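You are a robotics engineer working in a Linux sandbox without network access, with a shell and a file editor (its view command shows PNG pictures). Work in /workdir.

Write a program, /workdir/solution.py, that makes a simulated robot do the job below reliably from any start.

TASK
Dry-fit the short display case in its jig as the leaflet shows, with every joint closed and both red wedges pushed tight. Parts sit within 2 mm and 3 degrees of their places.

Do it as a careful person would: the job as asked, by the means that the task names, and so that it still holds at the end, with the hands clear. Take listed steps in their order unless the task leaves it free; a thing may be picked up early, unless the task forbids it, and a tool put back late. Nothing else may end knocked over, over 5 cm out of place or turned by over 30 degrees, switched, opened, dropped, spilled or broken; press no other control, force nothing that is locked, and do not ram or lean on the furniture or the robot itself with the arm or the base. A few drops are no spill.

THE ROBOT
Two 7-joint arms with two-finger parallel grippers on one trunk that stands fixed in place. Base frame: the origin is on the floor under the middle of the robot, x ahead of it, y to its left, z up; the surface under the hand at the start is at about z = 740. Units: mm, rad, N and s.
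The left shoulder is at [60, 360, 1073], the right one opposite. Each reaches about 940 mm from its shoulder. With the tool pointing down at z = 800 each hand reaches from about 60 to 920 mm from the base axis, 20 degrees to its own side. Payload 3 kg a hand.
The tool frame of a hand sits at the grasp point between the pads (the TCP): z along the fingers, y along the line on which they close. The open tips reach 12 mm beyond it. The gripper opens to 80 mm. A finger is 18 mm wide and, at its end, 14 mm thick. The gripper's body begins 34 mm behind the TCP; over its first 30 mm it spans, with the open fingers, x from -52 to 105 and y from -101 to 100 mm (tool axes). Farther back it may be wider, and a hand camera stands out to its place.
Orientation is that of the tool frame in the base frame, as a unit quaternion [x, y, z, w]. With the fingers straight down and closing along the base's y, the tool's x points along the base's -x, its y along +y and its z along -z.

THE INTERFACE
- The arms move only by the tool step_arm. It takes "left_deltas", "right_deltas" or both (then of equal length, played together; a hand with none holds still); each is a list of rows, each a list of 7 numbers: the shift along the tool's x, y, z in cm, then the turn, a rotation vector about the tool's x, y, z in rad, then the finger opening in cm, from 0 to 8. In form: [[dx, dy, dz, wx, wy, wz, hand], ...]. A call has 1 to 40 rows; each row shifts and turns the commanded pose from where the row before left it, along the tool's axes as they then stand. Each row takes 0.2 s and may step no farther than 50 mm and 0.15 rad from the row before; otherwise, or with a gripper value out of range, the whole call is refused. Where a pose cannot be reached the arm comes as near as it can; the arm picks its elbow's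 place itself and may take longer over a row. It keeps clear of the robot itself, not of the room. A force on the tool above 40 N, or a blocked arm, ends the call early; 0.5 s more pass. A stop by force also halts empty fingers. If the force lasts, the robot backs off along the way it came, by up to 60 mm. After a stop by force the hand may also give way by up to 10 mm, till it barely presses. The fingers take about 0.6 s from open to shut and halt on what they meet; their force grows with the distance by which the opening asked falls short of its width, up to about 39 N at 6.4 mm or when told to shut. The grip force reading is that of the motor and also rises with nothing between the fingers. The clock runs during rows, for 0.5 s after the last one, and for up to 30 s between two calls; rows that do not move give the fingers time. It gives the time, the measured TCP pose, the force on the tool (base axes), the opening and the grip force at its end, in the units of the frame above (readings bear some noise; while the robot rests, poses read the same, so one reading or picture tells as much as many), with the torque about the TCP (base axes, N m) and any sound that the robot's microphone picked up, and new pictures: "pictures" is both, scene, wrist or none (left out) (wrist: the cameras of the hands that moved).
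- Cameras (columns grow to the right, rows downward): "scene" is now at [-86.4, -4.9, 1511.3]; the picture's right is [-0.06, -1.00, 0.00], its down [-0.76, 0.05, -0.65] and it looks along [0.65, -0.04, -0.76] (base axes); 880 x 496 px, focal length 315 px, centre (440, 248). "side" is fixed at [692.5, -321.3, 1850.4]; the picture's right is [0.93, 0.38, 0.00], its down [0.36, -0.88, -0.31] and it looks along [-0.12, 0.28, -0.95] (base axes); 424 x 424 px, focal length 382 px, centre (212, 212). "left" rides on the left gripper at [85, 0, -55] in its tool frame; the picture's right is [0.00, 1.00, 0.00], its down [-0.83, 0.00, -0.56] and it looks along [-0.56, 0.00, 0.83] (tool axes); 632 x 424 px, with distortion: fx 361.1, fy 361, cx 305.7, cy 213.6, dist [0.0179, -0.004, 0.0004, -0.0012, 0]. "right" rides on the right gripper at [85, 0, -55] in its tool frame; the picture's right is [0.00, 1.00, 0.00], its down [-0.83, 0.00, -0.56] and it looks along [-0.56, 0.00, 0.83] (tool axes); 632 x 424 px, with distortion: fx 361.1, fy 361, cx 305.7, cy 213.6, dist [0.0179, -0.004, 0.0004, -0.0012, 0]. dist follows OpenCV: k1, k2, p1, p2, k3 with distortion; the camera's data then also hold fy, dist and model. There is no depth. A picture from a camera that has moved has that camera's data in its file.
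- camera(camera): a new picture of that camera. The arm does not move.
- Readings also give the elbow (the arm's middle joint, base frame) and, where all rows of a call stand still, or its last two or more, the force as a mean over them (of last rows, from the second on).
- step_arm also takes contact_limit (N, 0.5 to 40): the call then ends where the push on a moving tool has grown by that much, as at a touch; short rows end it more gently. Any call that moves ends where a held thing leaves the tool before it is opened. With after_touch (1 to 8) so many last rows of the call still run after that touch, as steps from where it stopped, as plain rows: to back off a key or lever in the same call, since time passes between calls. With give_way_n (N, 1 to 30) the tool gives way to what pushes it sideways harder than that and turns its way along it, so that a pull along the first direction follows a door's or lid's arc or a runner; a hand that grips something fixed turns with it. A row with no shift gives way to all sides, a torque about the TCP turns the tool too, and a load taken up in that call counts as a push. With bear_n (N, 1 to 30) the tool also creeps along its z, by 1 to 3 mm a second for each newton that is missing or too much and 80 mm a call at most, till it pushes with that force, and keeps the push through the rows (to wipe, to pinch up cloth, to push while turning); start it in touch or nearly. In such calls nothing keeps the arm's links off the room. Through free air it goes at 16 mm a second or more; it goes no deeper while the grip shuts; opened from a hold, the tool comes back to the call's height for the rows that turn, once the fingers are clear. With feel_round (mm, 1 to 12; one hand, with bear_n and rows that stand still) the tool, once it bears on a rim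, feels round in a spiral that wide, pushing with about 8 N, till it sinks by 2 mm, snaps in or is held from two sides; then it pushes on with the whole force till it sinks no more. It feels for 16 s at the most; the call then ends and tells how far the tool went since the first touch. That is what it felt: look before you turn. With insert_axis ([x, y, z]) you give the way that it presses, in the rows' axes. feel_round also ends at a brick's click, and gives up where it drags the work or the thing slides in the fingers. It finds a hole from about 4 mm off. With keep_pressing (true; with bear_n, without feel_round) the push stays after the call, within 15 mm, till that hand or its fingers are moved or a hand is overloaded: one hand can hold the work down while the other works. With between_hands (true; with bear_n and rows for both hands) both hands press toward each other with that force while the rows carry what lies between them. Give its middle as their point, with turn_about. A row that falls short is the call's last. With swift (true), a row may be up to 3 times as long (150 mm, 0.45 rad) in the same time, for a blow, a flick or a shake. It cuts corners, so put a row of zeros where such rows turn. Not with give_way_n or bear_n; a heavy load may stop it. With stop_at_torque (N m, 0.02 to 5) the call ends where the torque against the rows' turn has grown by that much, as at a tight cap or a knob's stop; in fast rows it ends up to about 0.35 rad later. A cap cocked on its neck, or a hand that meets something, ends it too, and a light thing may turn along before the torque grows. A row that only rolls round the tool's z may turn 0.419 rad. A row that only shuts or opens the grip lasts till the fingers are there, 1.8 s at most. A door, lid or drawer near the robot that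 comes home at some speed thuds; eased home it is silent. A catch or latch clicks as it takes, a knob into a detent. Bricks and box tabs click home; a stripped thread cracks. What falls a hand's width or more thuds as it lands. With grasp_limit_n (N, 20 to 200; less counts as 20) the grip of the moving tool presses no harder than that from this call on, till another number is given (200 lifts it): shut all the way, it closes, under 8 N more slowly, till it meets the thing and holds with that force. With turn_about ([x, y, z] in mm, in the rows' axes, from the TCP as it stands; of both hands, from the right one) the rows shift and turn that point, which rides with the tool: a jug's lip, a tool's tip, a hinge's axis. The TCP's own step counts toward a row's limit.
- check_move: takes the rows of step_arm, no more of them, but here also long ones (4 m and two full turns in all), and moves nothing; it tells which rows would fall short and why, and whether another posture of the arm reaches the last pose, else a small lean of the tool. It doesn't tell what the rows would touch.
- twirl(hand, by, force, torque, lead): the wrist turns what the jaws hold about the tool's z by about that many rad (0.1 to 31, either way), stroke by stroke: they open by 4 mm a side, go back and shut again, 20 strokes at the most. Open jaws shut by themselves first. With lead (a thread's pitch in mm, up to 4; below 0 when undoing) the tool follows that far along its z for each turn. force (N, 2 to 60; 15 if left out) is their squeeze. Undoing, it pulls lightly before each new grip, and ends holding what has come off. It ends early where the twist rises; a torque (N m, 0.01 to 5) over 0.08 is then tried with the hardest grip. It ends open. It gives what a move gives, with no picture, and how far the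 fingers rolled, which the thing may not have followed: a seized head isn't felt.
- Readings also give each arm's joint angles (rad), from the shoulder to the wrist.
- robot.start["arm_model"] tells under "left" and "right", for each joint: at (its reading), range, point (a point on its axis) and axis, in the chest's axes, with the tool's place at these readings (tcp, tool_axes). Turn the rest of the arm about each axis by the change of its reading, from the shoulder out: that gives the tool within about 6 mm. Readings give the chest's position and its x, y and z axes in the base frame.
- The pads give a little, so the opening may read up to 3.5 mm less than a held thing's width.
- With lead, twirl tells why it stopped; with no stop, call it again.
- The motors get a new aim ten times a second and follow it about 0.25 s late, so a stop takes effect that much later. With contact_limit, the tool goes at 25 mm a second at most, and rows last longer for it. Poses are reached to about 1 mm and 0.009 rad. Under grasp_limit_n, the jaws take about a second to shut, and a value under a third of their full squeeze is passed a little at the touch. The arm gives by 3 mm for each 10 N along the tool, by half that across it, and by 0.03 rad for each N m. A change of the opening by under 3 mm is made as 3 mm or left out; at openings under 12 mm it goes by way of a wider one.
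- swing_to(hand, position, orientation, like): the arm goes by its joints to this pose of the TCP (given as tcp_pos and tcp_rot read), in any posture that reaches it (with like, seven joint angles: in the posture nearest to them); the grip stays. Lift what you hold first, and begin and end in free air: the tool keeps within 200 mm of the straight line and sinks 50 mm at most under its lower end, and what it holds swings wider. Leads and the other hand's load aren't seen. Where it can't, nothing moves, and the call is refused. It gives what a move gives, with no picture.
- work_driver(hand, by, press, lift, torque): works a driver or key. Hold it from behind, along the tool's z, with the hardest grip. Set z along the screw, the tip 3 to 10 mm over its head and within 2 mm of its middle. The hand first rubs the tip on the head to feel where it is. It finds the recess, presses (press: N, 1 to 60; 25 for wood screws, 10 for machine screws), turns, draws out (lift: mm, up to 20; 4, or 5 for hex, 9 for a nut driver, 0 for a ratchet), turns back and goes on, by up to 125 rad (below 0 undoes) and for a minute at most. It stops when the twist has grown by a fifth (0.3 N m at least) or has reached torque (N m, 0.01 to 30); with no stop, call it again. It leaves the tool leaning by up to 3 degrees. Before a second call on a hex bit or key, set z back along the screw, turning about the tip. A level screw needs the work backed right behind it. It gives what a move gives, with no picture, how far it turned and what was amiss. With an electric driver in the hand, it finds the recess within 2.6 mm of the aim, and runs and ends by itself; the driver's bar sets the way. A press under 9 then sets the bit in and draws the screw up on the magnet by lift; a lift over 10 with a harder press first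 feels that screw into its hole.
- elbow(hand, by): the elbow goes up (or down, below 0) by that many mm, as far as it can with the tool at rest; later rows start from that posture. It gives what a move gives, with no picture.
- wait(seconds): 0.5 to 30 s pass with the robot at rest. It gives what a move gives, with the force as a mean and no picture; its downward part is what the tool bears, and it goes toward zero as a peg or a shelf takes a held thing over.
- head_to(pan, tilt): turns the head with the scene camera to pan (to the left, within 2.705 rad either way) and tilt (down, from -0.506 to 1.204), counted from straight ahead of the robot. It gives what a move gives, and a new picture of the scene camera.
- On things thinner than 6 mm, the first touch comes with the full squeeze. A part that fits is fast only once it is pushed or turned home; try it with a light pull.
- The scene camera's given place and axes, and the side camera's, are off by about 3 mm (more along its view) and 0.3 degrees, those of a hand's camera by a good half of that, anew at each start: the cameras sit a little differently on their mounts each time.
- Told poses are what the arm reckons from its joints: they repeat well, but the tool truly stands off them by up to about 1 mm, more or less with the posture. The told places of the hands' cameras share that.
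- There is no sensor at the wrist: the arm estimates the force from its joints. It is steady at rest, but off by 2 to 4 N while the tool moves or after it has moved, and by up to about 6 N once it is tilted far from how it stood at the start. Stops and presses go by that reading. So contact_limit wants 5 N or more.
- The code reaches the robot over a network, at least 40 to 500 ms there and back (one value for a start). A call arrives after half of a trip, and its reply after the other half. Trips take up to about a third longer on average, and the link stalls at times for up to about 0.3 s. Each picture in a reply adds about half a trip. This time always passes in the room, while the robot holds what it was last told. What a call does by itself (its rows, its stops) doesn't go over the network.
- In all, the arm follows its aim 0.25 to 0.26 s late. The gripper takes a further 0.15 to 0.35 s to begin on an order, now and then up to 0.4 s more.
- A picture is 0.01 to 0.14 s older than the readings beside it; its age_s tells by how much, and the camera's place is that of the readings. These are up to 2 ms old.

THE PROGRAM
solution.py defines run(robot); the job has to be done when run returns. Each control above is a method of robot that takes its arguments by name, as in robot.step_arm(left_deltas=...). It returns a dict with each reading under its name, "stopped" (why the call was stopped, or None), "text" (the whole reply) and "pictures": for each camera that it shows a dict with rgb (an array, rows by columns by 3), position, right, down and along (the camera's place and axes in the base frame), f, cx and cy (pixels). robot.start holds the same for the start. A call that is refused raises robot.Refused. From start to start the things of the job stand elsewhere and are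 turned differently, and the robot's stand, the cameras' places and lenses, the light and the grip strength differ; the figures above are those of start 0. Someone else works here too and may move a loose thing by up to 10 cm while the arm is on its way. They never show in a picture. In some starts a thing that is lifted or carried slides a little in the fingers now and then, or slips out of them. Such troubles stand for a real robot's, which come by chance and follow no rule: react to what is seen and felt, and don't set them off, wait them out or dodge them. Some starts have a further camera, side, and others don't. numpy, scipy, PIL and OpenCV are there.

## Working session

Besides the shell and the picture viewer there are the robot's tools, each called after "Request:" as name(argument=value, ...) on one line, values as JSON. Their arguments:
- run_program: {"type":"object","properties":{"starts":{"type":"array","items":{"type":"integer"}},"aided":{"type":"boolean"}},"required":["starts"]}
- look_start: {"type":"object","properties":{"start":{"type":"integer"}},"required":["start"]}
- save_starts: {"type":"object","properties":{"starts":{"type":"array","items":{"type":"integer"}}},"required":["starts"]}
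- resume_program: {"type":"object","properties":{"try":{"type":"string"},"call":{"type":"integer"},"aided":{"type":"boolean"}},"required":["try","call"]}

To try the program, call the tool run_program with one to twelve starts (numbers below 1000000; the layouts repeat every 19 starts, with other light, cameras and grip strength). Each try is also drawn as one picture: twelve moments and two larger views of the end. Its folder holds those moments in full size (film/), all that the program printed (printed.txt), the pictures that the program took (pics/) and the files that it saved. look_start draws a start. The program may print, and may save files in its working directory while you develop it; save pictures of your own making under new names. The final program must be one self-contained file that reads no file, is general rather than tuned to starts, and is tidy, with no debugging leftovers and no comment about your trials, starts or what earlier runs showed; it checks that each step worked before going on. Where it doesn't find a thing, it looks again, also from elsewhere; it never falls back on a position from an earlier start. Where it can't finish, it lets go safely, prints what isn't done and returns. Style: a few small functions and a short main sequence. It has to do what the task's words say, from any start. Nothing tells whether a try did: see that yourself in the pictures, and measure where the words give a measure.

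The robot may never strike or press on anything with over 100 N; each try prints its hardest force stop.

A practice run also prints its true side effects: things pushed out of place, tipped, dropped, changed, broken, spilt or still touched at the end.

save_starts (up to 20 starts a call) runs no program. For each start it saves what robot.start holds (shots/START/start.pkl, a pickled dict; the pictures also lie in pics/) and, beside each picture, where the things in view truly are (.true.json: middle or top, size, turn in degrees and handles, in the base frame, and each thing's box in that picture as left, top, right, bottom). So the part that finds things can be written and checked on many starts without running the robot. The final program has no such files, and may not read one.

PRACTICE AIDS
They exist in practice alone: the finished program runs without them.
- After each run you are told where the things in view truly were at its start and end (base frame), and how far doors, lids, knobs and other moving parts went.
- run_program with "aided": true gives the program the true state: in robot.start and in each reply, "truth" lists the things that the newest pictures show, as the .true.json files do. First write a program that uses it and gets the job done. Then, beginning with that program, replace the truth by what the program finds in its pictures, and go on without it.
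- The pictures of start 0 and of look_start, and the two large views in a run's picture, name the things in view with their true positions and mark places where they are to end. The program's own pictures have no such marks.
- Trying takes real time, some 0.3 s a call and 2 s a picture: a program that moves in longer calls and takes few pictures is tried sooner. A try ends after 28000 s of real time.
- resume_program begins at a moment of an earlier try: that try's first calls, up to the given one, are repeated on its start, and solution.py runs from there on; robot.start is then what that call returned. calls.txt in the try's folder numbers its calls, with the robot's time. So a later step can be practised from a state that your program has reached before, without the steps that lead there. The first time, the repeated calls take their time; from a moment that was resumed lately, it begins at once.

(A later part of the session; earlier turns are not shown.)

```bash
cd /workdir; mkdir -p tmp; python3 -c "
from PIL import Image
import numpy as np
ims=[]
for s in range(19):
    im=Image.open(f'shots/{s}/pics/000_scene.png').crop((200,90,680,350))
    ims.append(im)
for k in range(2):
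    W=Image.new('RGB',(480*3,260*4))
    for i,im in enumerate(ims[k*10:k*10+10]):
        W.paste(im,((i%3)*480,(i//3)*260))
    W.save(f'tmp/ov{k}.png')
"
python3 - <<'E'
import json,pickle
for s in range(19):
    d=pickle.load(open(f'/workdir/shots/{s}/start.pkl','rb'))
    t=json.load(open(f'/workdir/shots/{s}/pics/000_scene.true.json'))
    print(s,d['left_tcp_pos'],d['right_tcp_pos'],d['chest position'],d['head pan, tilt'],d['pictures']['scene']['position'],d['pictures']['scene']['f'],d['pictures']['left']['f'],d['pictures']['left']['dist'])
    for x in t['things']:
        if 'walnut' in x['name'] or 'divider' in x['name']: 
            print('   ',x['name'][:6],[int(a) for a in x['centre']],int(x['yaw']),end=';')
        else: print('   ',x['name'],x['centre'],x['size'],x['yaw'])
    print()
E
```

```text
0 [656.8, 174.2, 1085.3] [489.0, -291.4, 1061.1] [0.1, 0.0, 1073.1] [-0.065, 0.859] [ -86.4   -4.9 1511.3] 315.2 361.1 [ 0.0179 -0.004   0.0004 -0.0012  0.    ]
    grooved cherry side [683.0, 10.0, 766.0] [320.0, 16.0, 52.0] -90.0
    grooved cherry side [730.0, 99.0, 766.0] [320.0, 16.0, 52.0] 91.0
    cherry end piece [494.0, 235.0, 766.0] [16.0, 160.0, 52.0] 88.0
    red wedge [684.0, -254.0, 752.0] [80.0, 42.0, 24.0] 79.0
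    cherry end piece [521.0, -242.0, 766.0] [16.0, 160.0, 52.0] -95.0
    red wedge [743.0, -370.0, 752.0] [80.0, 42.0, 24.0] 157.0
    walnut [552, 496, 759] -98;    walnut [541, 419, 759] -98;    walnut [530, 342, 759] -98;    walnut [725, 472, 759] -98;    walnut [714, 395, 759] -98;    walnut [703, 317, 759] -98;    short  [520, -304, 769] -99;    short  [516, -334, 769] -99;    short  [511, -364, 769] -99;    short  [507, -393, 769] -99;
1 [606.3, 220.2, 1064.9] [526.4, -218.2, 1021.3] [-0.0, -0.1, 1072.9] [0.145, 0.874] [ -87.7   11.1 1509.7] 304.2 361.1 [ 0.0179 -0.004   0.0004 -0.0012  0.    ]
    grooved cherry side [695.0, 129.0, 766.0] [320.0, 16.0, 52.0] -81.0
    grooved cherry side [735.0, -268.0, 766.0] [320.0, 16.0, 52.0] -84.0
    cherry end piece [515.0, 284.0, 766.0] [16.0, 160.0, 52.0] 95.0
    red wedge [389.0, -248.0, 752.0] [80.0, 42.0, 24.0] 90.0
    cherry end piece [466.0, -155.0, 766.0] [16.0, 160.0, 52.0] -89.0
    red wedge [619.0, -307.0, 752.0] [80.0, 42.0, 24.0] 100.0
    walnut [513, 540, 759] -97;    walnut [504, 463, 759] -97;    walnut [495, 385, 759] -97;    walnut [687, 520, 759] -97;    walnut [678, 443, 759] -97;    walnut [669, 365, 759] -97;    short  [508, -213, 769] -91;    short  [507, -243, 769] -91;    short  [507, -273, 769] -91;    short  [507, -303, 769] -91;
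2 [539.1, 245.9, 1021.1] [557.3, -262.3, 1057.2] [-0.0, 0.0, 1072.9] [0.028, 0.801] [ -83.5    2.2 1515.8] 389.2 361.1 [ 0.0179 -0.004   0.0004 -0.0012  0.    ]
    grooved cherry side [792.0, 79.0, 766.0] [320.0, 16.0, 52.0] -89.0
    grooved cherry side [841.0, 48.0, 766.0] [320.0, 16.0, 52.0] 92.0
    cherry end piece [703.0, 310.0, 766.0] [16.0, 160.0, 52.0] 74.0
    red wedge [911.0, -172.0, 752.0] [80.0, 42.0, 24.0] -53.0
    cherry end piece [645.0, -189.0, 766.0] [16.0, 160.0, 52.0] -87.0
    red wedge [719.0, -397.0, 752.0] [80.0, 42.0, 24.0] 123.0
    walnut [584, 552, 759] -92;    walnut [582, 474, 759] -92;    walnut [579, 396, 759] -92;    walnut [759, 546, 759] -92;    walnut [757, 468, 759] -92;    walnut [754, 390, 759] -92;    short  [537, -233, 769] -91;    short  [536, -263, 769] -91;    short  [536, -293, 769] -91;    short  [535, -323, 769] -91;
3 [563.3, 314.3, 1084.4] [554.1, -206.0, 1054.3] [0.0, -0.0, 1072.9] [0.25, 0.867] [ -89.1   19.  1510.5] 336.2 361.1 [ 0.0179 -0.004   0.0004 -0.0012  0.    ]
    grooved cherry side [676.0, 81.0, 766.0] [320.0, 16.0, 52.0] 98.0
    grooved cherry side [759.0, 163.0, 766.0] [320.0, 16.0, 52.0] 96.0
    cherry end piece [601.0, 347.0, 766.0] [16.0, 160.0, 52.0] -114.0
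    red wedge [765.0, -160.0, 752.0] [80.0, 42.0, 24.0] -29.0
    cherry end piece [509.0, -118.0, 766.0] [16.0, 160.0, 52.0] -85.0
    red wedge [678.0, -279.0, 752.0] [80.0, 42.0, 24.0] 33.0
    walnut [493, 597, 759] -82;    walnut [503, 519, 759] -82;    walnut [514, 442, 759] -82;    walnut [666, 620, 759] -82;    walnut [677, 543, 759] -82;    walnut [687, 466, 759] -82;    short  [521, -176, 769] -80;    short  [526, -206, 769] -80;    short  [531, -236, 769] -80;    short  [536, -265, 769] -80;
4 [533.3, 139.6, 1003.6] [499.0, -314.1, 1019.6] [-0.1, 0.2, 1073.2] [-0.059, 0.883] [ -87.7   -4.5 1509.3] 368.7 361.1 [ 0.0179 -0.004   0.0004 -0.0012  0.    ]
    grooved cherry side [683.0, 18.0, 766.0] [320.0, 16.0, 52.0] -88.0
    grooved cherry side [738.0, 110.0, 766.0] [320.0, 16.0, 52.0] 84.0
    cherry end piece [458.0, 245.0, 766.0] [16.0, 160.0, 52.0] 97.0
    red wedge [787.0, -302.0, 752.0] [80.0, 42.0, 24.0] -100.0
    cherry end piece [545.0, -228.0, 766.0] [16.0, 160.0, 52.0] -90.0
    red wedge [684.0, -226.0, 752.0] [80.0, 42.0, 24.0] 66.0
    walnut [535, 499, 759] -94;    walnut [530, 421, 759] -94;    walnut [524, 343, 759] -94;    walnut [710, 487, 759] -94;    walnut [704, 409, 759] -94;    walnut [699, 331, 759] -94;    short  [550, -294, 769] -106;    short  [542, -323, 769] -106;    short  [534, -352, 769] -106;    short  [526, -381, 769] -106;
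5 [518.2, 104.6, 1076.4] [440.6, -279.2, 1008.2] [0.1, 0.0, 1073.1] [0.03, 0.831] [ -84.8    2.3 1513.4] 396.7 361.1 [ 0.0179 -0.004   0.0004 -0.0012  0.    ]
    grooved cherry side [722.0, 77.0, 766.0] [320.0, 16.0, 52.0] -89.0
    grooved cherry side [791.0, 166.0, 766.0] [320.0, 16.0, 52.0] 103.0
    cherry end piece [632.0, 290.0, 766.0] [16.0, 160.0, 52.0] 94.0
    red wedge [807.0, -120.0, 752.0] [80.0, 42.0, 24.0] 72.0
    cherry end piece [798.0, -352.0, 766.0] [16.0, 160.0, 52.0] -86.0
    red wedge [729.0, -251.0, 752.0] [80.0, 42.0, 24.0] 116.0
    walnut [511, 539, 759] -91;    walnut [510, 461, 759] -91;    walnut [509, 383, 759] -91;    walnut [686, 536, 759] -91;    walnut [685, 458, 759] -91;    walnut [684, 380, 759] -91;    short  [565, -224, 769] -107;    short  [557, -253, 769] -107;    short  [548, -281, 769] -107;    short  [540, -310, 769] -107;
6 [585.9, 253.0, 1032.1] [532.5, -279.5, 1058.6] [-0.1, -0.0, 1073.0] [0.103, 0.834] [ -85.4    8.1 1513.1] 319.6 361.1 [ 0.0179 -0.004   0.0004 -0.0012  0.    ]
    grooved cherry side [692.0, 134.0, 766.0] [320.0, 16.0, 52.0] -82.0
    grooved cherry side [761.0, 40.0, 766.0] [320.0, 16.0, 52.0] -88.0
    cherry end piece [630.0, 677.0, 766.0] [16.0, 160.0, 52.0] 100.0
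    red wedge [659.0, -105.0, 752.0] [80.0, 42.0, 24.0] 33.0
    cherry end piece [511.0, -152.0, 766.0] [16.0, 160.0, 52.0] -103.0
    red wedge [766.0, -238.0, 752.0] [80.0, 42.0, 24.0] 7.0
    walnut [548, 528, 759] -84;    walnut [556, 450, 759] -84;    walnut [565, 373, 759] -84;    walnut [722, 547, 759] -84;    walnut [730, 469, 759] -84;    walnut [739, 392, 759] -84;    short  [561, -225, 769] -80;    short  [566, -254, 769] -80;    short  [571, -284, 769] -80;    short  [576, -313, 769] -80;
7 [588.2, 266.6, 1038.8] [584.2, -228.9, 1016.5] [0.1, 0.1, 1073.0] [0.138, 0.878] [ -88.    10.5 1509.7] 360.1 361.1 [ 0.0179 -0.004   0.0004 -0.0012  0.    ]
    grooved cherry side [630.0, 100.0, 766.0] [320.0, 16.0, 52.0] -87.0
    grooved cherry side [692.0, 68.0, 766.0] [320.0, 16.0, 52.0] 93.0
    cherry end piece [472.0, 344.0, 766.0] [16.0, 160.0, 52.0] 85.0
    red wedge [635.0, -169.0, 752.0] [80.0, 42.0, 24.0] 29.0
    cherry end piece [562.0, -369.0, 766.0] [16.0, 160.0, 52.0] -177.0
    red wedge [727.0, -297.0, 752.0] [80.0, 42.0, 24.0] 142.0
    walnut [503, 584, 759] -83;    walnut [513, 506, 759] -83;    walnut [523, 429, 759] -83;    walnut [677, 605, 759] -83;    walnut [687, 528, 759] -83;    walnut [696, 451, 759] -83;    short  [435, -142, 769] -83;    short  [439, -172, 769] -83;    short  [443, -202, 769] -83;    short  [447, -232, 769] -83;
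8 [506.1, 178.3, 1051.9] [553.9, -333.3, 1062.9] [0.1, -0.1, 1073.0] [0.204, 0.885] [ -89.2   15.5 1509.2] 308.3 361.1 [ 0.0179 -0.004   0.0004 -0.0012  0.    ]
    grooved cherry side [644.0, 87.0, 766.0] [320.0, 16.0, 52.0] -89.0
    grooved cherry side [681.0, 140.0, 766.0] [320.0, 16.0, 52.0] 91.0
    cherry end piece [518.0, 656.0, 766.0] [16.0, 160.0, 52.0] -81.0
    red wedge [730.0, -168.0, 752.0] [80.0, 42.0, 24.0] -129.0
    cherry end piece [473.0, -150.0, 766.0] [16.0, 160.0, 52.0] -95.0
    red wedge [598.0, -408.0, 752.0] [80.0, 42.0, 24.0] -25.0
    walnut [494, 541, 759] -89;    walnut [495, 463, 759] -89;    walnut [496, 385, 759] -89;    walnut [669, 542, 759] -89;    walnut [670, 464, 759] -89;    walnut [671, 386, 759] -89;    short  [450, -224, 769] -89;    short  [450, -254, 769] -89;    short  [451, -284, 769] -89;    short  [451, -314, 769] -89;
9 [501.5, 166.9, 1099.8] [515.1, -250.9, 1072.7] [0.1, -0.0, 1072.9] [-0.021, 0.829] [ -84.8   -1.7 1513.5] 328.8 361.1 [ 0.0179 -0.004   0.0004 -0.0012  0.    ]
    grooved cherry side [781.0, -5.0, 766.0] [320.0, 16.0, 52.0] -90.0
    grooved cherry side [836.0, -123.0, 766.0] [320.0, 16.0, 52.0] 88.0
    cherry end piece [885.0, 276.0, 766.0] [16.0, 160.0, 52.0] -7.0
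    red wedge [717.0, -292.0, 752.0] [80.0, 42.0, 24.0] -90.0
    cherry end piece [560.0, -219.0, 766.0] [16.0, 160.0, 52.0] -100.0
    red wedge [747.0, -461.0, 752.0] [80.0, 42.0, 24.0] -173.0
    walnut [561, 505, 759] -91;    walnut [560, 427, 759] -91;    walnut [559, 349, 759] -91;    walnut [736, 502, 759] -91;    walnut [735, 424, 759] -91;    walnut [734, 346, 759] -91;    short  [593, -274, 769] -86;    short  [595, -304, 769] -86;    short  [598, -334, 769] -86;    short  [600, -364, 769] -86;
10 [488.7, 289.5, 1079.9] [559.6, -224.7, 1075.2] [-0.1, 0.2, 1072.9] [0.117, 0.829] [ -85.3    9.2 1513.5] 321.9 361.1 [ 0.0179 -0.004   0.0004 -0.0012  0.    ]
    grooved cherry side [723.0, 131.0, 766.0] [320.0, 16.0, 52.0] -92.0
    grooved cherry side [794.0, 125.0, 766.0] [320.0, 16.0, 52.0] 96.0
    cherry end piece [583.0, 338.0, 766.0] [16.0, 160.0, 52.0] 87.0
    red wedge [736.0, -197.0, 752.0] [80.0, 42.0, 24.0] 3.0
    cherry end piece [535.0, -109.0, 766.0] [16.0, 160.0, 52.0] -87.0
    red wedge [666.0, -377.0, 752.0] [80.0, 42.0, 24.0] 28.0
    walnut [529, 610, 759] -103;    walnut [512, 534, 759] -103;    walnut [494, 458, 759] -103;    walnut [700, 571, 759] -103;    walnut [682, 495, 759] -103;    walnut [665, 419, 759] -103;    short  [510, -168, 769] -82;    short  [514, -198, 769] -82;    short  [518, -228, 769] -82;    short  [522, -257, 769] -82;
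11 [616.4, 194.0, 1093.7] [559.2, -382.5, 1029.0] [-0.1, 0.0, 1073.0] [0.091, 0.838] [ -85.5    7.1 1512.8] 344.0 361.1 [ 0.0179 -0.004   0.0004 -0.0012  0.    ]
    grooved cherry side [830.0, -115.0, 766.0] [320.0, 16.0, 52.0] -97.0
    grooved cherry side [765.0, 83.0, 766.0] [320.0, 16.0, 52.0] 91.0
    cherry end piece [505.0, 284.0, 766.0] [16.0, 160.0, 52.0] 92.0
    red wedge [742.0, -181.0, 752.0] [80.0, 42.0, 24.0] -73.0
    cherry end piece [544.0, -180.0, 766.0] [16.0, 160.0, 52.0] -96.0
    red wedge [694.0, -332.0, 752.0] [80.0, 42.0, 24.0] 19.0
    walnut [586, 514, 759] -79;    walnut [601, 438, 759] -79;    walnut [616, 361, 759] -79;    walnut [758, 548, 759] -79;    walnut [773, 471, 759] -79;    walnut [788, 395, 759] -79;    short  [537, -265, 769] -82;    short  [542, -294, 769] -82;    short  [546, -324, 769] -82;    short  [550, -354, 769] -82;
12 [610.4, 225.5, 1053.1] [499.0, -253.1, 1048.3] [-0.1, -0.2, 1072.9] [0.182, 0.841] [ -86.7   14.2 1512.6] 328.7 361.1 [ 0.0179 -0.004   0.0004 -0.0012  0.    ]
    grooved cherry side [786.0, 100.0, 766.0] [320.0, 16.0, 52.0] 81.0
    grooved cherry side [856.0, 368.0, 766.0] [320.0, 16.0, 52.0] -91.0
    cherry end piece [624.0, 347.0, 766.0] [16.0, 160.0, 52.0] 89.0
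    red wedge [825.0, -157.0, 752.0] [80.0, 42.0, 24.0] -14.0
    cherry end piece [853.0, -268.0, 766.0] [16.0, 160.0, 52.0] -139.0
    red wedge [526.0, -252.0, 752.0] [80.0, 42.0, 24.0] -149.0
    walnut [569, 571, 759] -93;    walnut [565, 493, 759] -93;    walnut [561, 415, 759] -93;    walnut [743, 563, 759] -93;    walnut [740, 485, 759] -93;    walnut [736, 407, 759] -93;    short  [667, -123, 769] -90;    short  [667, -153, 769] -90;    short  [667, -183, 769] -90;    short  [667, -213, 769] -90;
13 [479.8, 73.7, 990.3] [490.5, -363.9, 1009.9] [0.2, -0.1, 1073.0] [0.093, 0.826] [ -84.9    7.3 1513.8] 318.9 361.1 [ 0.0179 -0.004   0.0004 -0.0012  0.    ]
    grooved cherry side [729.0, -58.0, 766.0] [320.0, 16.0, 52.0] -93.0
    grooved cherry side [777.0, 35.0, 766.0] [320.0, 16.0, 52.0] 90.0
    cherry end piece [525.0, 300.0, 766.0] [16.0, 160.0, 52.0] 85.0
    red wedge [832.0, -253.0, 752.0] [80.0, 42.0, 24.0] 110.0
    cherry end piece [804.0, -363.0, 766.0] [16.0, 160.0, 52.0] -85.0
    red wedge [701.0, -489.0, 752.0] [80.0, 42.0, 24.0] 0.0
    walnut [591, 562, 759] -96;    walnut [583, 485, 759] -96;    walnut [576, 407, 759] -96;    walnut [765, 545, 759] -96;    walnut [758, 468, 759] -96;    walnut [750, 390, 759] -96;    short  [526, -273, 769] -76;    short  [534, -302, 769] -76;    short  [541, -332, 769] -76;    short  [548, -361, 769] -76;
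14 [544.2, 161.5, 1001.3] [554.0, -364.6, 1086.6] [-0.0, -0.2, 1073.0] [0.099, 0.85] [ -86.2    7.7 1511.8] 317.1 361.1 [ 0.0179 -0.004   0.0004 -0.0012  0.    ]
    grooved cherry side [726.0, 78.0, 766.0] [320.0, 16.0, 52.0] -90.0
    grooved cherry side [773.0, 47.0, 766.0] [320.0, 16.0, 52.0] -93.0
    cherry end piece [731.0, 287.0, 766.0] [16.0, 160.0, 52.0] 86.0
    red wedge [723.0, -193.0, 752.0] [80.0, 42.0, 24.0] 22.0
    cherry end piece [690.0, -457.0, 766.0] [16.0, 160.0, 52.0] 14.0
    red wedge [839.0, -234.0, 752.0] [80.0, 42.0, 24.0] -98.0
    walnut [585, 547, 759] -95;    walnut [578, 469, 759] -95;    walnut [571, 391, 759] -95;    walnut [759, 531, 759] -95;    walnut [752, 453, 759] -95;    walnut [745, 376, 759] -95;    short  [518, -280, 769] -75;    short  [526, -309, 769] -75;    short  [534, -338, 769] -75;    short  [541, -367, 769] -75;
15 [523.2, 255.8, 1054.8] [608.7, -262.6, 1044.6] [0.0, -0.2, 1073.0] [0.091, 0.831] [ -85.2    7.1 1513.4] 332.6 361.1 [ 0.0179 -0.004   0.0004 -0.0012  0.    ]
    grooved cherry side [429.0, -33.0, 766.0] [320.0, 16.0, 52.0] -92.0
    grooved cherry side [784.0, -13.0, 766.0] [320.0, 16.0, 52.0] 93.0
    cherry end piece [617.0, 334.0, 766.0] [16.0, 160.0, 52.0] 94.0
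    red wedge [740.0, -237.0, 752.0] [80.0, 42.0, 24.0] 136.0
    cherry end piece [556.0, -137.0, 766.0] [16.0, 160.0, 52.0] -85.0
    red wedge [713.0, -366.0, 752.0] [80.0, 42.0, 24.0] -87.0
    walnut [572, 616, 759] -105;    walnut [553, 541, 759] -105;    walnut [533, 465, 759] -105;    walnut [742, 572, 759] -105;    walnut [722, 497, 759] -105;    walnut [702, 421, 759] -105;    short  [546, -184, 769] -87;    short  [547, -214, 769] -87;    short  [549, -244, 769] -87;    short  [550, -274, 769] -87;
16 [496.8, 253.2, 1031.2] [597.4, -230.3, 1024.5] [0.0, 0.1, 1072.9] [0.134, 0.85] [ -86.5   10.5 1511.8] 411.7 361.1 [ 0.0179 -0.004   0.0004 -0.0012  0.    ]
    grooved cherry side [685.0, 178.0, 766.0] [320.0, 16.0, 52.0] -85.0
    grooved cherry side [758.0, 151.0, 766.0] [320.0, 16.0, 52.0] 89.0
    cherry end piece [480.0, 384.0, 766.0] [16.0, 160.0, 52.0] 89.0
    red wedge [676.0, -222.0, 752.0] [80.0, 42.0, 24.0] 162.0
    cherry end piece [491.0, -59.0, 766.0] [16.0, 160.0, 52.0] -89.0
    red wedge [665.0, -106.0, 752.0] [80.0, 42.0, 24.0] 175.0
    walnut [528, 609, 759] -90;    walnut [529, 531, 759] -90;    walnut [529, 453, 759] -90;    walnut [703, 610, 759] -90;    walnut [704, 532, 759] -90;    walnut [704, 454, 759] -90;    short  [498, -164, 769] -105;    short  [490, -193, 769] -105;    short  [483, -222, 769] -105;    short  [475, -251, 769] -105;
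17 [511.2, 156.3, 1052.8] [492.1, -319.8, 1069.9] [-0.0, 0.0, 1073.1] [0.009, 0.813] [-8.4000e+01  7.0000e-01  1.5148e+03] 377.7 361.1 [ 0.0179 -0.004   0.0004 -0.0012  0.    ]
    grooved cherry side [779.0, -11.0, 766.0] [320.0, 16.0, 52.0] -95.0
    grooved cherry side [829.0, -5.0, 766.0] [320.0, 16.0, 52.0] 89.0
    cherry end piece [741.0, 237.0, 766.0] [16.0, 160.0, 52.0] -98.0
    red wedge [828.0, -277.0, 752.0] [80.0, 42.0, 24.0] -106.0
    cherry end piece [617.0, -229.0, 766.0] [16.0, 160.0, 52.0] -89.0
    red wedge [747.0, -303.0, 752.0] [80.0, 42.0, 24.0] -77.0
    walnut [556, 474, 759] -79;    walnut [571, 397, 759] -79;    walnut [586, 321, 759] -79;    walnut [727, 508, 759] -79;    walnut [742, 432, 759] -79;    walnut [758, 355, 759] -79;    short  [587, -275, 769] -92;    short  [586, -305, 769] -92;    short  [586, -335, 769] -92;    short  [585, -365, 769] -92;
18 [652.2, 249.2, 1083.9] [547.2, -256.6, 1089.1] [-0.0, 0.0, 1072.9] [0.119, 0.82] [ -84.9    9.3 1514.3] 398.7 361.1 [ 0.0179 -0.004   0.0004 -0.0012  0.    ]
    grooved cherry side [674.0, 161.0, 766.0] [320.0, 16.0, 52.0] -98.0
    grooved cherry side [734.0, 69.0, 766.0] [320.0, 16.0, 52.0] 91.0
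    cherry end piece [535.0, 337.0, 766.0] [16.0, 160.0, 52.0] 94.0
    red wedge [770.0, -212.0, 752.0] [80.0, 42.0, 24.0] 2.0
    cherry end piece [563.0, -112.0, 766.0] [16.0, 160.0, 52.0] -95.0
    red wedge [545.0, -462.0, 752.0] [80.0, 42.0, 24.0] 84.0
    walnut [479, 609, 759] -92;    walnut [476, 531, 759] -92;    walnut [473, 453, 759] -92;    walnut [654, 603, 759] -92;    walnut [651, 525, 759] -92;    walnut [648, 447, 759] -92;    short  [603, -186, 769] -79;    short  [608, -216, 769] -79;    short  [614, -245, 769] -79;    short  [619, -275, 769] -79;
```

View /workdir/tmp/ov0.png

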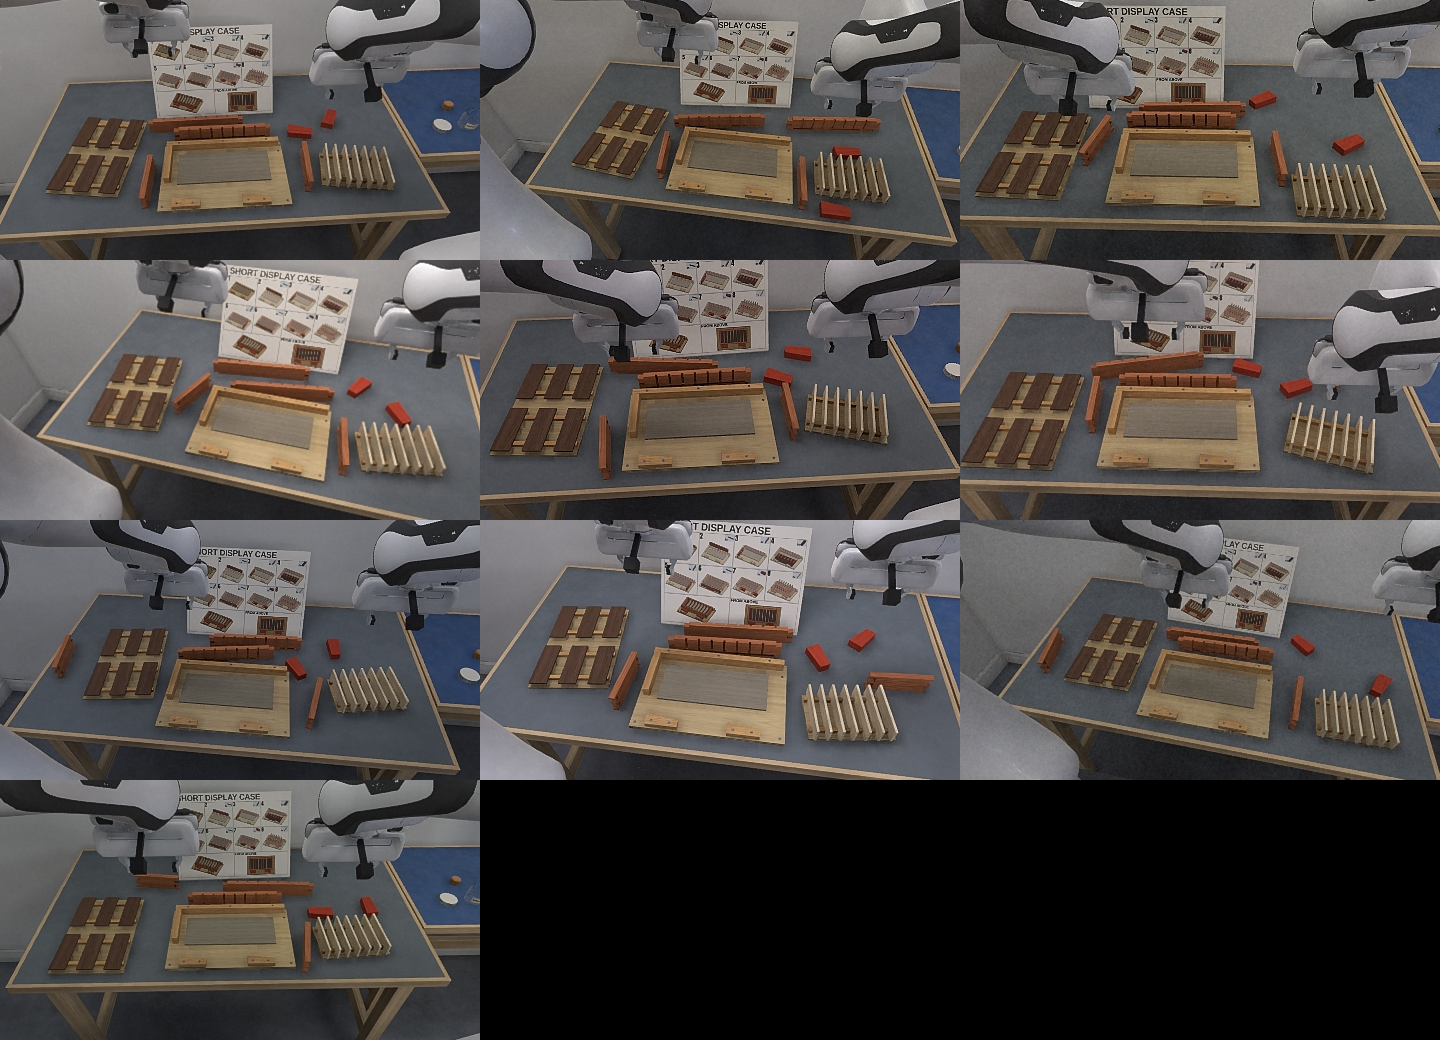

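View /workdir/tmp/ov1.png

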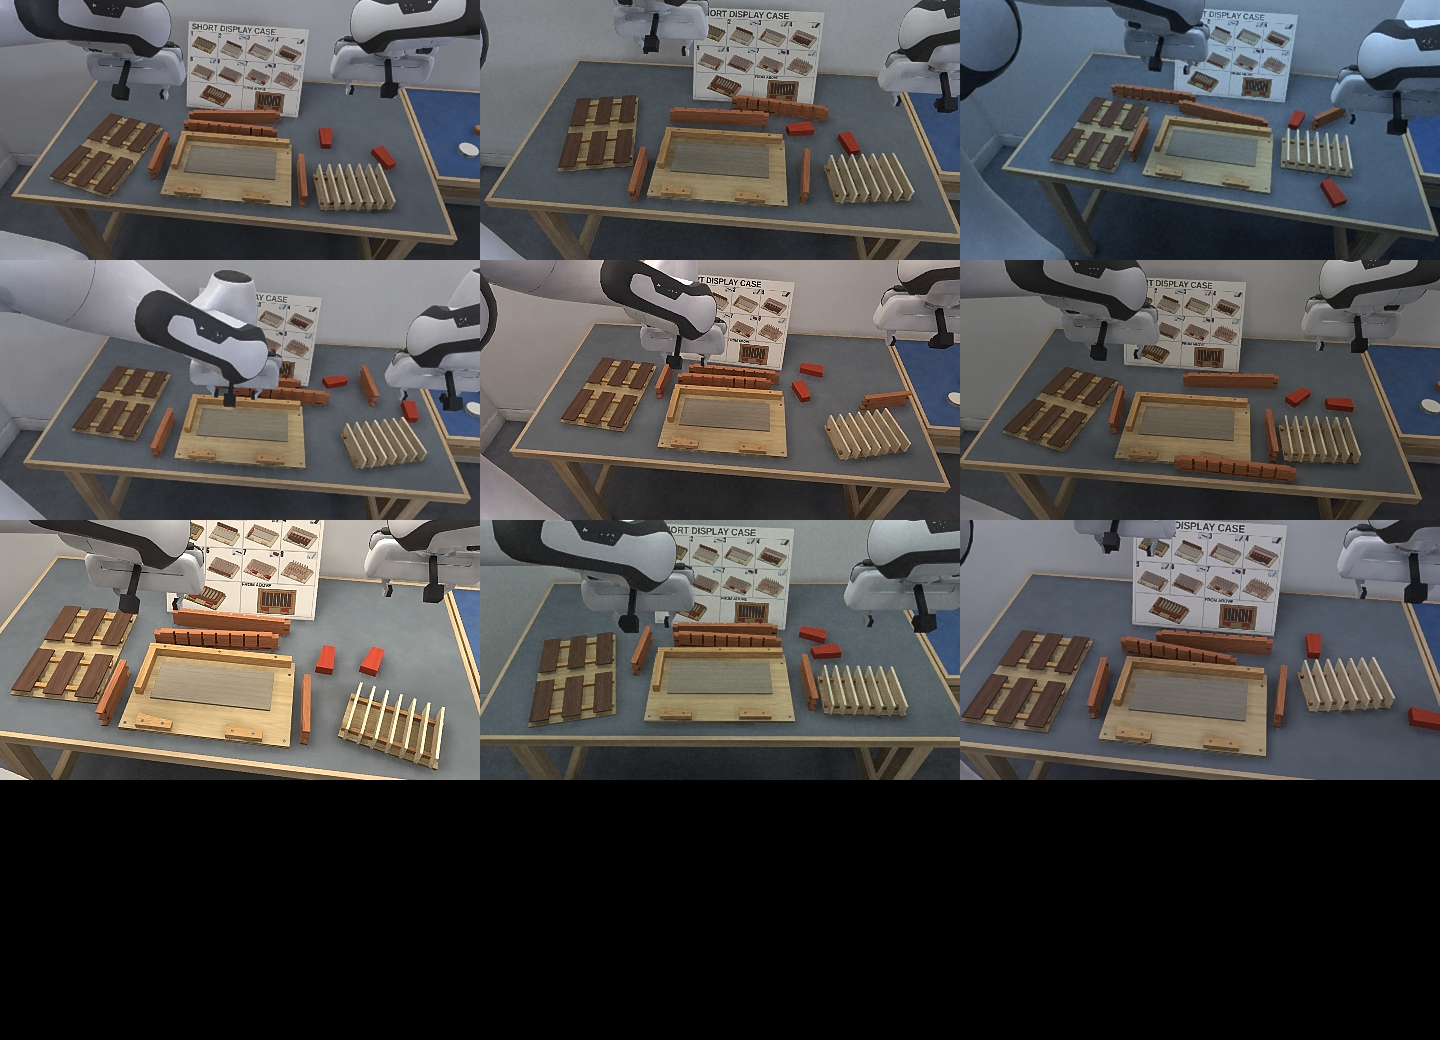

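```bash
cd /workdir; cat > lib0.py <<'E'
import numpy as np
from scipy.spatial.transform import Rotation as Rot
CAM_P=np.array([85.,0,-55]); CAM_R=np.array([[0,1,0],[-0.8274,0,-0.5616],[-0.5616,0,0.8274]]).T
def down(yaw):
    return Rot.from_euler('z',yaw).as_matrix()@np.diag([-1.,1,-1])
class Arm:
    def __init__(s,robot,name):
        s.r=robot; s.n=name; s.read(robot.start); s.p=s.mp.copy(); s.R=s.mR.copy(); s.g=80
    def read(s,d):
        s.d=d; s.mp=np.array(d[s.n+'_tcp_pos']); s.mR=Rot.from_quat(d[s.n+'_tcp_rot']).as_matrix()
        s.f=np.array(d[s.n+'_wrist_force']); s.w=d[s.n+'_gripper_width']
    def rows(s,p,R,g,step=40,turn=0.12,p0=None,R0=None):
        p0=s.p if p0 is None else p0; R0=s.R if R0 is None else R0
        rv=Rot.from_matrix(R0.T@R).as_rotvec()
        n=int(max(1,np.ceil(np.linalg.norm(p-p0)/step),np.ceil(np.linalg.norm(rv)/turn)))
        out=[]
        for i in range(n):
            Ri=R0@Rot.from_rotvec(rv*i/n).as_matrix()
            out.append([*(Ri.T@(p-p0)/n/10),*(rv/n),g/10])
        return [[float(v) for v in r] for r in out]
    def move(s,p,R=None,g=None,step=40,turn=0.12,hold=0,**k):
        p=np.array(p,float); R=s.R if R is None else R; g=s.g if g is None else g
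        rows=s.rows(p,R,g,step,turn)+[[0,0,0,0,0,0,g/10]]*hold
        while rows:
            d=s.r.step_arm(**{s.n+'_deltas':rows[:40]},**k); rows=rows[40:]
        s.p=p; s.R=R; s.g=g; s.read(d)
        return d
    def look(s,target,along,dist,yaw=0):
        along=np.array(along,float); along/=np.linalg.norm(along)
        right=np.array([-np.sin(yaw),np.cos(yaw),0]); right-=along*(right@along); right/=np.linalg.norm(right)
        C=np.array([right,np.cross(along,right),along]).T
        R=C@CAM_R.T
        R=Rot.from_matrix(R).as_matrix()
        p=np.array(target)-along*dist-R@CAM_P
        d=s.move(p,R,hold=2,pictures='wrist')
        print(s.n,'look',p.round(),s.mp,d['stopped'])
        return d
E
python3 - <<'E'
import json,numpy as np
c=json.load(open('/workdir/start0/pics/000_scene.json'))
def ray(u,v): return np.array(c['along'])+np.array(c['right'])*(u-c['cx'])/c['f']+np.array(c['down'])*(v-c['cy'])/c['f']
for u,v,z in [(355,207,740),(472,203,740),(360,301,745),(491,294,745),(367,232,750),(480,230,750)]:
    r=ray(u,v); print(np.array(c['position'])+r*(z-c['position'][2])/r[2])
s=json.load(open('/workdir/start0/pics/000_side.json'))
def ray2(c,u,v): return np.array(c['along'])+np.array(c['right'])*(u-c['cx'])/c['f']+np.array(c['down'])*(v-c['cy'])/c['f']
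def tri(a,b):
    A=np.array([ray2(c,*a),-ray2(s,*b)]).T
    t=np.linalg.lstsq(A,np.array(s['position'])-c['position'],rcond=None)[0]
    return np.array(c['position'])+t[0]*ray2(c,*a), np.array(s['position'])+t[1]*ray2(s,*b)
print(tri((472,114),(371,322)))
print(tri((472,203),(267,303)))
E
```

```text
[795.08823292 249.01380146 740.        ]
[ 789.7202591  -179.17938784  740.        ]
[392.36905195 189.36415198 745.        ]
[ 391.76292278 -181.26003429  745.        ]
[655.74568354 191.8212987  750.        ]
[ 640.89245328 -185.95636403  750.        ]
(array([ 997.32140288, -188.21808564,  974.53331277]), array([1004.51273945, -165.30505118,  981.22715542]))
(array([ 805.69494684, -182.35710091,  725.93654635]), array([ 805.95852845, -181.57816212,  726.05994349]))
```

```bash
cd /workdir; cat lib0.py > solution.py; cat >> solution.py <<'E'
def run(robot):
    L=Arm(robot,'left'); R=Arm(robot,'right')
    R.move([450,-450,1100])
    n=np.array([0.76,0,-0.65])
    L.look([900,35,860],n,330)
    for x,z in [(945,912),(890,848)]:
        for y in (150,40,-70):
            L.look([x,y,z],n,165)
    L.look([850,140,800],[0.6,0,-0.8],185)
    L.look([850,-70,800],[0.6,0,-0.8],185)
    L.look([520,0,750],[0,0,-1],330)
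    L.look([560,120,750],[0.3,0,-1],220)
    L.look([450,120,750],[0,0,-1],220)
    L.look([683,100,770],[0.6,0,-0.7],200)
    L.look([683,-100,770],[0.6,0,-0.7],200)
    L.look([494,235,770],[0,0.7,-0.7],190,np.pi/2)
    L.look([494,235,770],[0,-0.7,-0.7],190,-np.pi/2)
    L.look([540,400,770],[0.3,0,-1],220)
    L.move([450,400,1100],down(0))
    R.look([521,-242,770],[0,-0.7,-0.7],190,-np.pi/2)
    R.look([521,-330,770],[0.3,0,-1],220)
    R.look([521,-242,770],[0,0.7,-0.7],210,np.pi/2)
    R.look([700,-300,770],[0.3,0,-1],220)
    R.look([450,-100,750],[0,0,-1],220)
E
```

```text
(no output)
```

Request:
run_program(starts=[0], aided=true)

```text
start 0: the program ran to its end; ended at 63 s after 24 calls; force stops 0; side effects: none; picture: runs/002_start0/film.png
truly, at the start (base frame, mm): grooved cherry side middle [683.0, 10.0, 766.0], turned -90.0 degrees; grooved cherry side middle [730.0, 99.0, 766.0], turned 91.0 degrees; cherry end piece middle [494.0, 235.0, 766.0], turned 88.0 degrees; red wedge middle [684.0, -254.0, 752.0], turned 79.0 degrees; cherry end piece middle [521.0, -242.0, 766.0], turned -95.0 degrees; red wedge middle [743.0, -370.0, 752.0], turned 157.0 degrees; walnut back board middle [552.0, 496.0, 759.0], turned -98.0 degrees; walnut back board middle [541.0, 419.0, 759.0], turned -98.0 degrees; walnut back board middle [530.0, 342.0, 759.0], turned -98.0 degrees; walnut back board middle [725.0, 472.0, 759.0], turned -98.0 degrees; walnut back board middle [714.0, 395.0, 759.0], turned -98.0 degrees; walnut back board middle [703.0, 317.0, 759.0], turned -98.0 degrees; short maple divider middle [520.0, -304.0, 769.0], turned -99.0 degrees; short maple divider middle [516.0, -334.0, 769.0], turned -99.0 degrees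; short maple divider middle [511.0, -364.0, 769.0], turned -99.0 degrees; short maple divider middle [507.0, -393.0, 769.0], turned -99.0 degrees
truly, at the end (base frame, mm): grooved cherry side middle [683.0, 10.0, 766.0], turned -90.0 degrees; grooved cherry side middle [730.0, 99.0, 766.0], turned 91.0 degrees; cherry end piece middle [494.0, 235.0, 766.0], turned 88.0 degrees; red wedge middle [684.0, -254.0, 752.0], turned 79.0 degrees; cherry end piece middle [521.0, -242.0, 766.0], turned -95.0 degrees; red wedge middle [743.0, -370.0, 752.0], turned 157.0 degrees; walnut back board middle [552.0, 496.0, 759.0], turned -98.0 degrees; walnut back board middle [541.0, 419.0, 759.0], turned -98.0 degrees; walnut back board middle [530.0, 342.0, 759.0], turned -98.0 degrees; walnut back board middle [725.0, 472.0, 759.0], turned -98.0 degrees; walnut back board middle [714.0, 395.0, 759.0], turned -98.0 degrees; walnut back board middle [703.0, 317.0, 759.0], turned -98.0 degrees; short maple divider middle [520.0, -304.0, 769.0], turned -99.0 degrees; short maple divider middle [516.0, -334.0, 769.0], turned -99.0 degrees; short maple divider middle [511.0, -364.0, 769.0], turned -99.0 degrees; short maple divider middle [507.0, -393.0, 769.0], turned -99.0 degrees
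left look [ 746.   35. 1044.] [ 746.2   35.1 1043.5] None
left look [916. 150. 989.] [ 875.3  123.4 1001.7] None
left look [916.  40. 989.] [ 873.5  118.5 1000.6] None
left look [916. -70. 989.] [ 872.5  114.8 1001.3] None
left look [861. 150. 925.] [817.6 334.7 936.6] None
left look [861.  40. 925.] [817.8 224.1 936.8] None
left look [861. -70. 925.] [817.8 114.1 936.6] None
left look [826. 140. 897.] [782.7 324.8 908.9] None
left look [826. -70. 897.] [782.2 114.1 908.8] None
left look [559.   0. 987.] [516.3 185.2 998.4] None
left look [561. 120. 883.] [517.9 305.1 894.6] None
left look [489. 120. 877.] [446.2 305.2 888.7] None
left look [643. 100. 877.] [600.3 285.4 888.8] None
left look [ 643. -100.  877.] [599.2  85.3 888.4] None
left look [494. 194. 866.] [451.1 379.7 877.4] None
left look [494. 276. 866.] [451.1 461.2 877.4] None
left look [541. 400. 903.] [498.3 585.6 914.1] None
right look [ 521. -201.  866.] [ 521.1 -201.2  866.5] None
right look [ 522. -330.  903.] [ 522.5 -329.5  902.9] None
right look [ 521. -297.  880.] [ 520.5 -296.5  880.5] None
right look [ 701. -300.  903.] [ 700.4 -299.4  902.5] None
right look [ 489. -100.  877.] [ 489.2 -100.   876.4] None
```

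```bash
cd /workdir; ls runs/002_start0 runs/002_start0/pics | head -120; cat runs/002_start0/calls.txt | cut -c1-200 | head -30
```

```text
runs/002_start0:
calls.txt
film
film.png
pics
printed.txt
solution.py

runs/002_start0/pics:
000_left.json
000_left.png
000_right.json
000_right.png
000_scene.json
000_scene.png
000_side.json
000_side.png
002_left.json
002_left.png
003_left.json
003_left.png
005_left.json
005_left.png
006_left.json
006_left.png
007_left.json
007_left.png
008_left.json
008_left.png
010_left.json
010_left.png
011_left.json
011_left.png
012_left.json
012_left.png
014_left.json
014_left.png
015_left.json
015_left.png
016_left.json
016_left.png
018_left.json
018_left.png
019_left.json
019_left.png
020_left.json
020_left.png
022_left.json
022_left.png
024_left.json
024_left.png
027_right.json
027_right.png
028_right.json
028_right.png
030_right.json
030_right.png
031_right.json
031_right.png
033_right.json
033_right.png
1 1.9 s step_arm
2 3.9 s step_arm
3 5.8 s step_arm
4 6.7 s step_arm
5 7.5 s step_arm
6 10.3 s step_arm
7 12.0 s step_arm
8 13.6 s step_arm
9 15.9 s step_arm
10 18.1 s step_arm
11 20.8 s step_arm
12 22.6 s step_arm
13 24.3 s step_arm
14 26.5 s step_arm
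15 28.6 s step_arm
16 32.4 s step_arm
17 38.9 s step_arm
18 42.8 s step_arm
19 44.8 s step_arm
20 48.9 s step_arm
21 52.8 s step_arm
22 56.6 s step_arm
23 60.5 s step_arm
24 63.1 s step_arm
```

```bash
cd /workdir; cat > tmp/mont.py <<'E'
import sys
from PIL import Image
# usage: mont.py out cols scale rot files...
out,cols,sc,rot=sys.argv[1],int(sys.argv[2]),float(sys.argv[3]),int(sys.argv[4]); fs=sys.argv[5:]
from PIL import ImageDraw
ims=[Image.open(f).convert('RGB').rotate(rot) for f in fs]
ims=[i.resize((int(i.width*sc),int(i.height*sc)),Image.LANCZOS) for i in ims]
w=max(i.width for i in ims); h=max(i.height for i in ims)
W=Image.new('RGB',(w*cols,h*((len(ims)+cols-1)//cols)))
for k,i in enumerate(ims):
    ImageDraw.Draw(i).text((3,3),fs[k].split('/')[-1],fill=(255,255,0))
    W.paste(i,((k%cols)*w,(k//cols)*h))
W.save(out)
E
cd runs/002_start0/pics; python3 /workdir/tmp/mont.py /workdir/tmp/a.png 1 2.2 180 002_left.png;  python3 /workdir/tmp/mont.py /workdir/tmp/b.png 1 2.2 180 006_left.png;  python3 /workdir/tmp/mont.py /workdir/tmp/c.png 1 2.2 180 010_left.png
```

```text
(no output)
```

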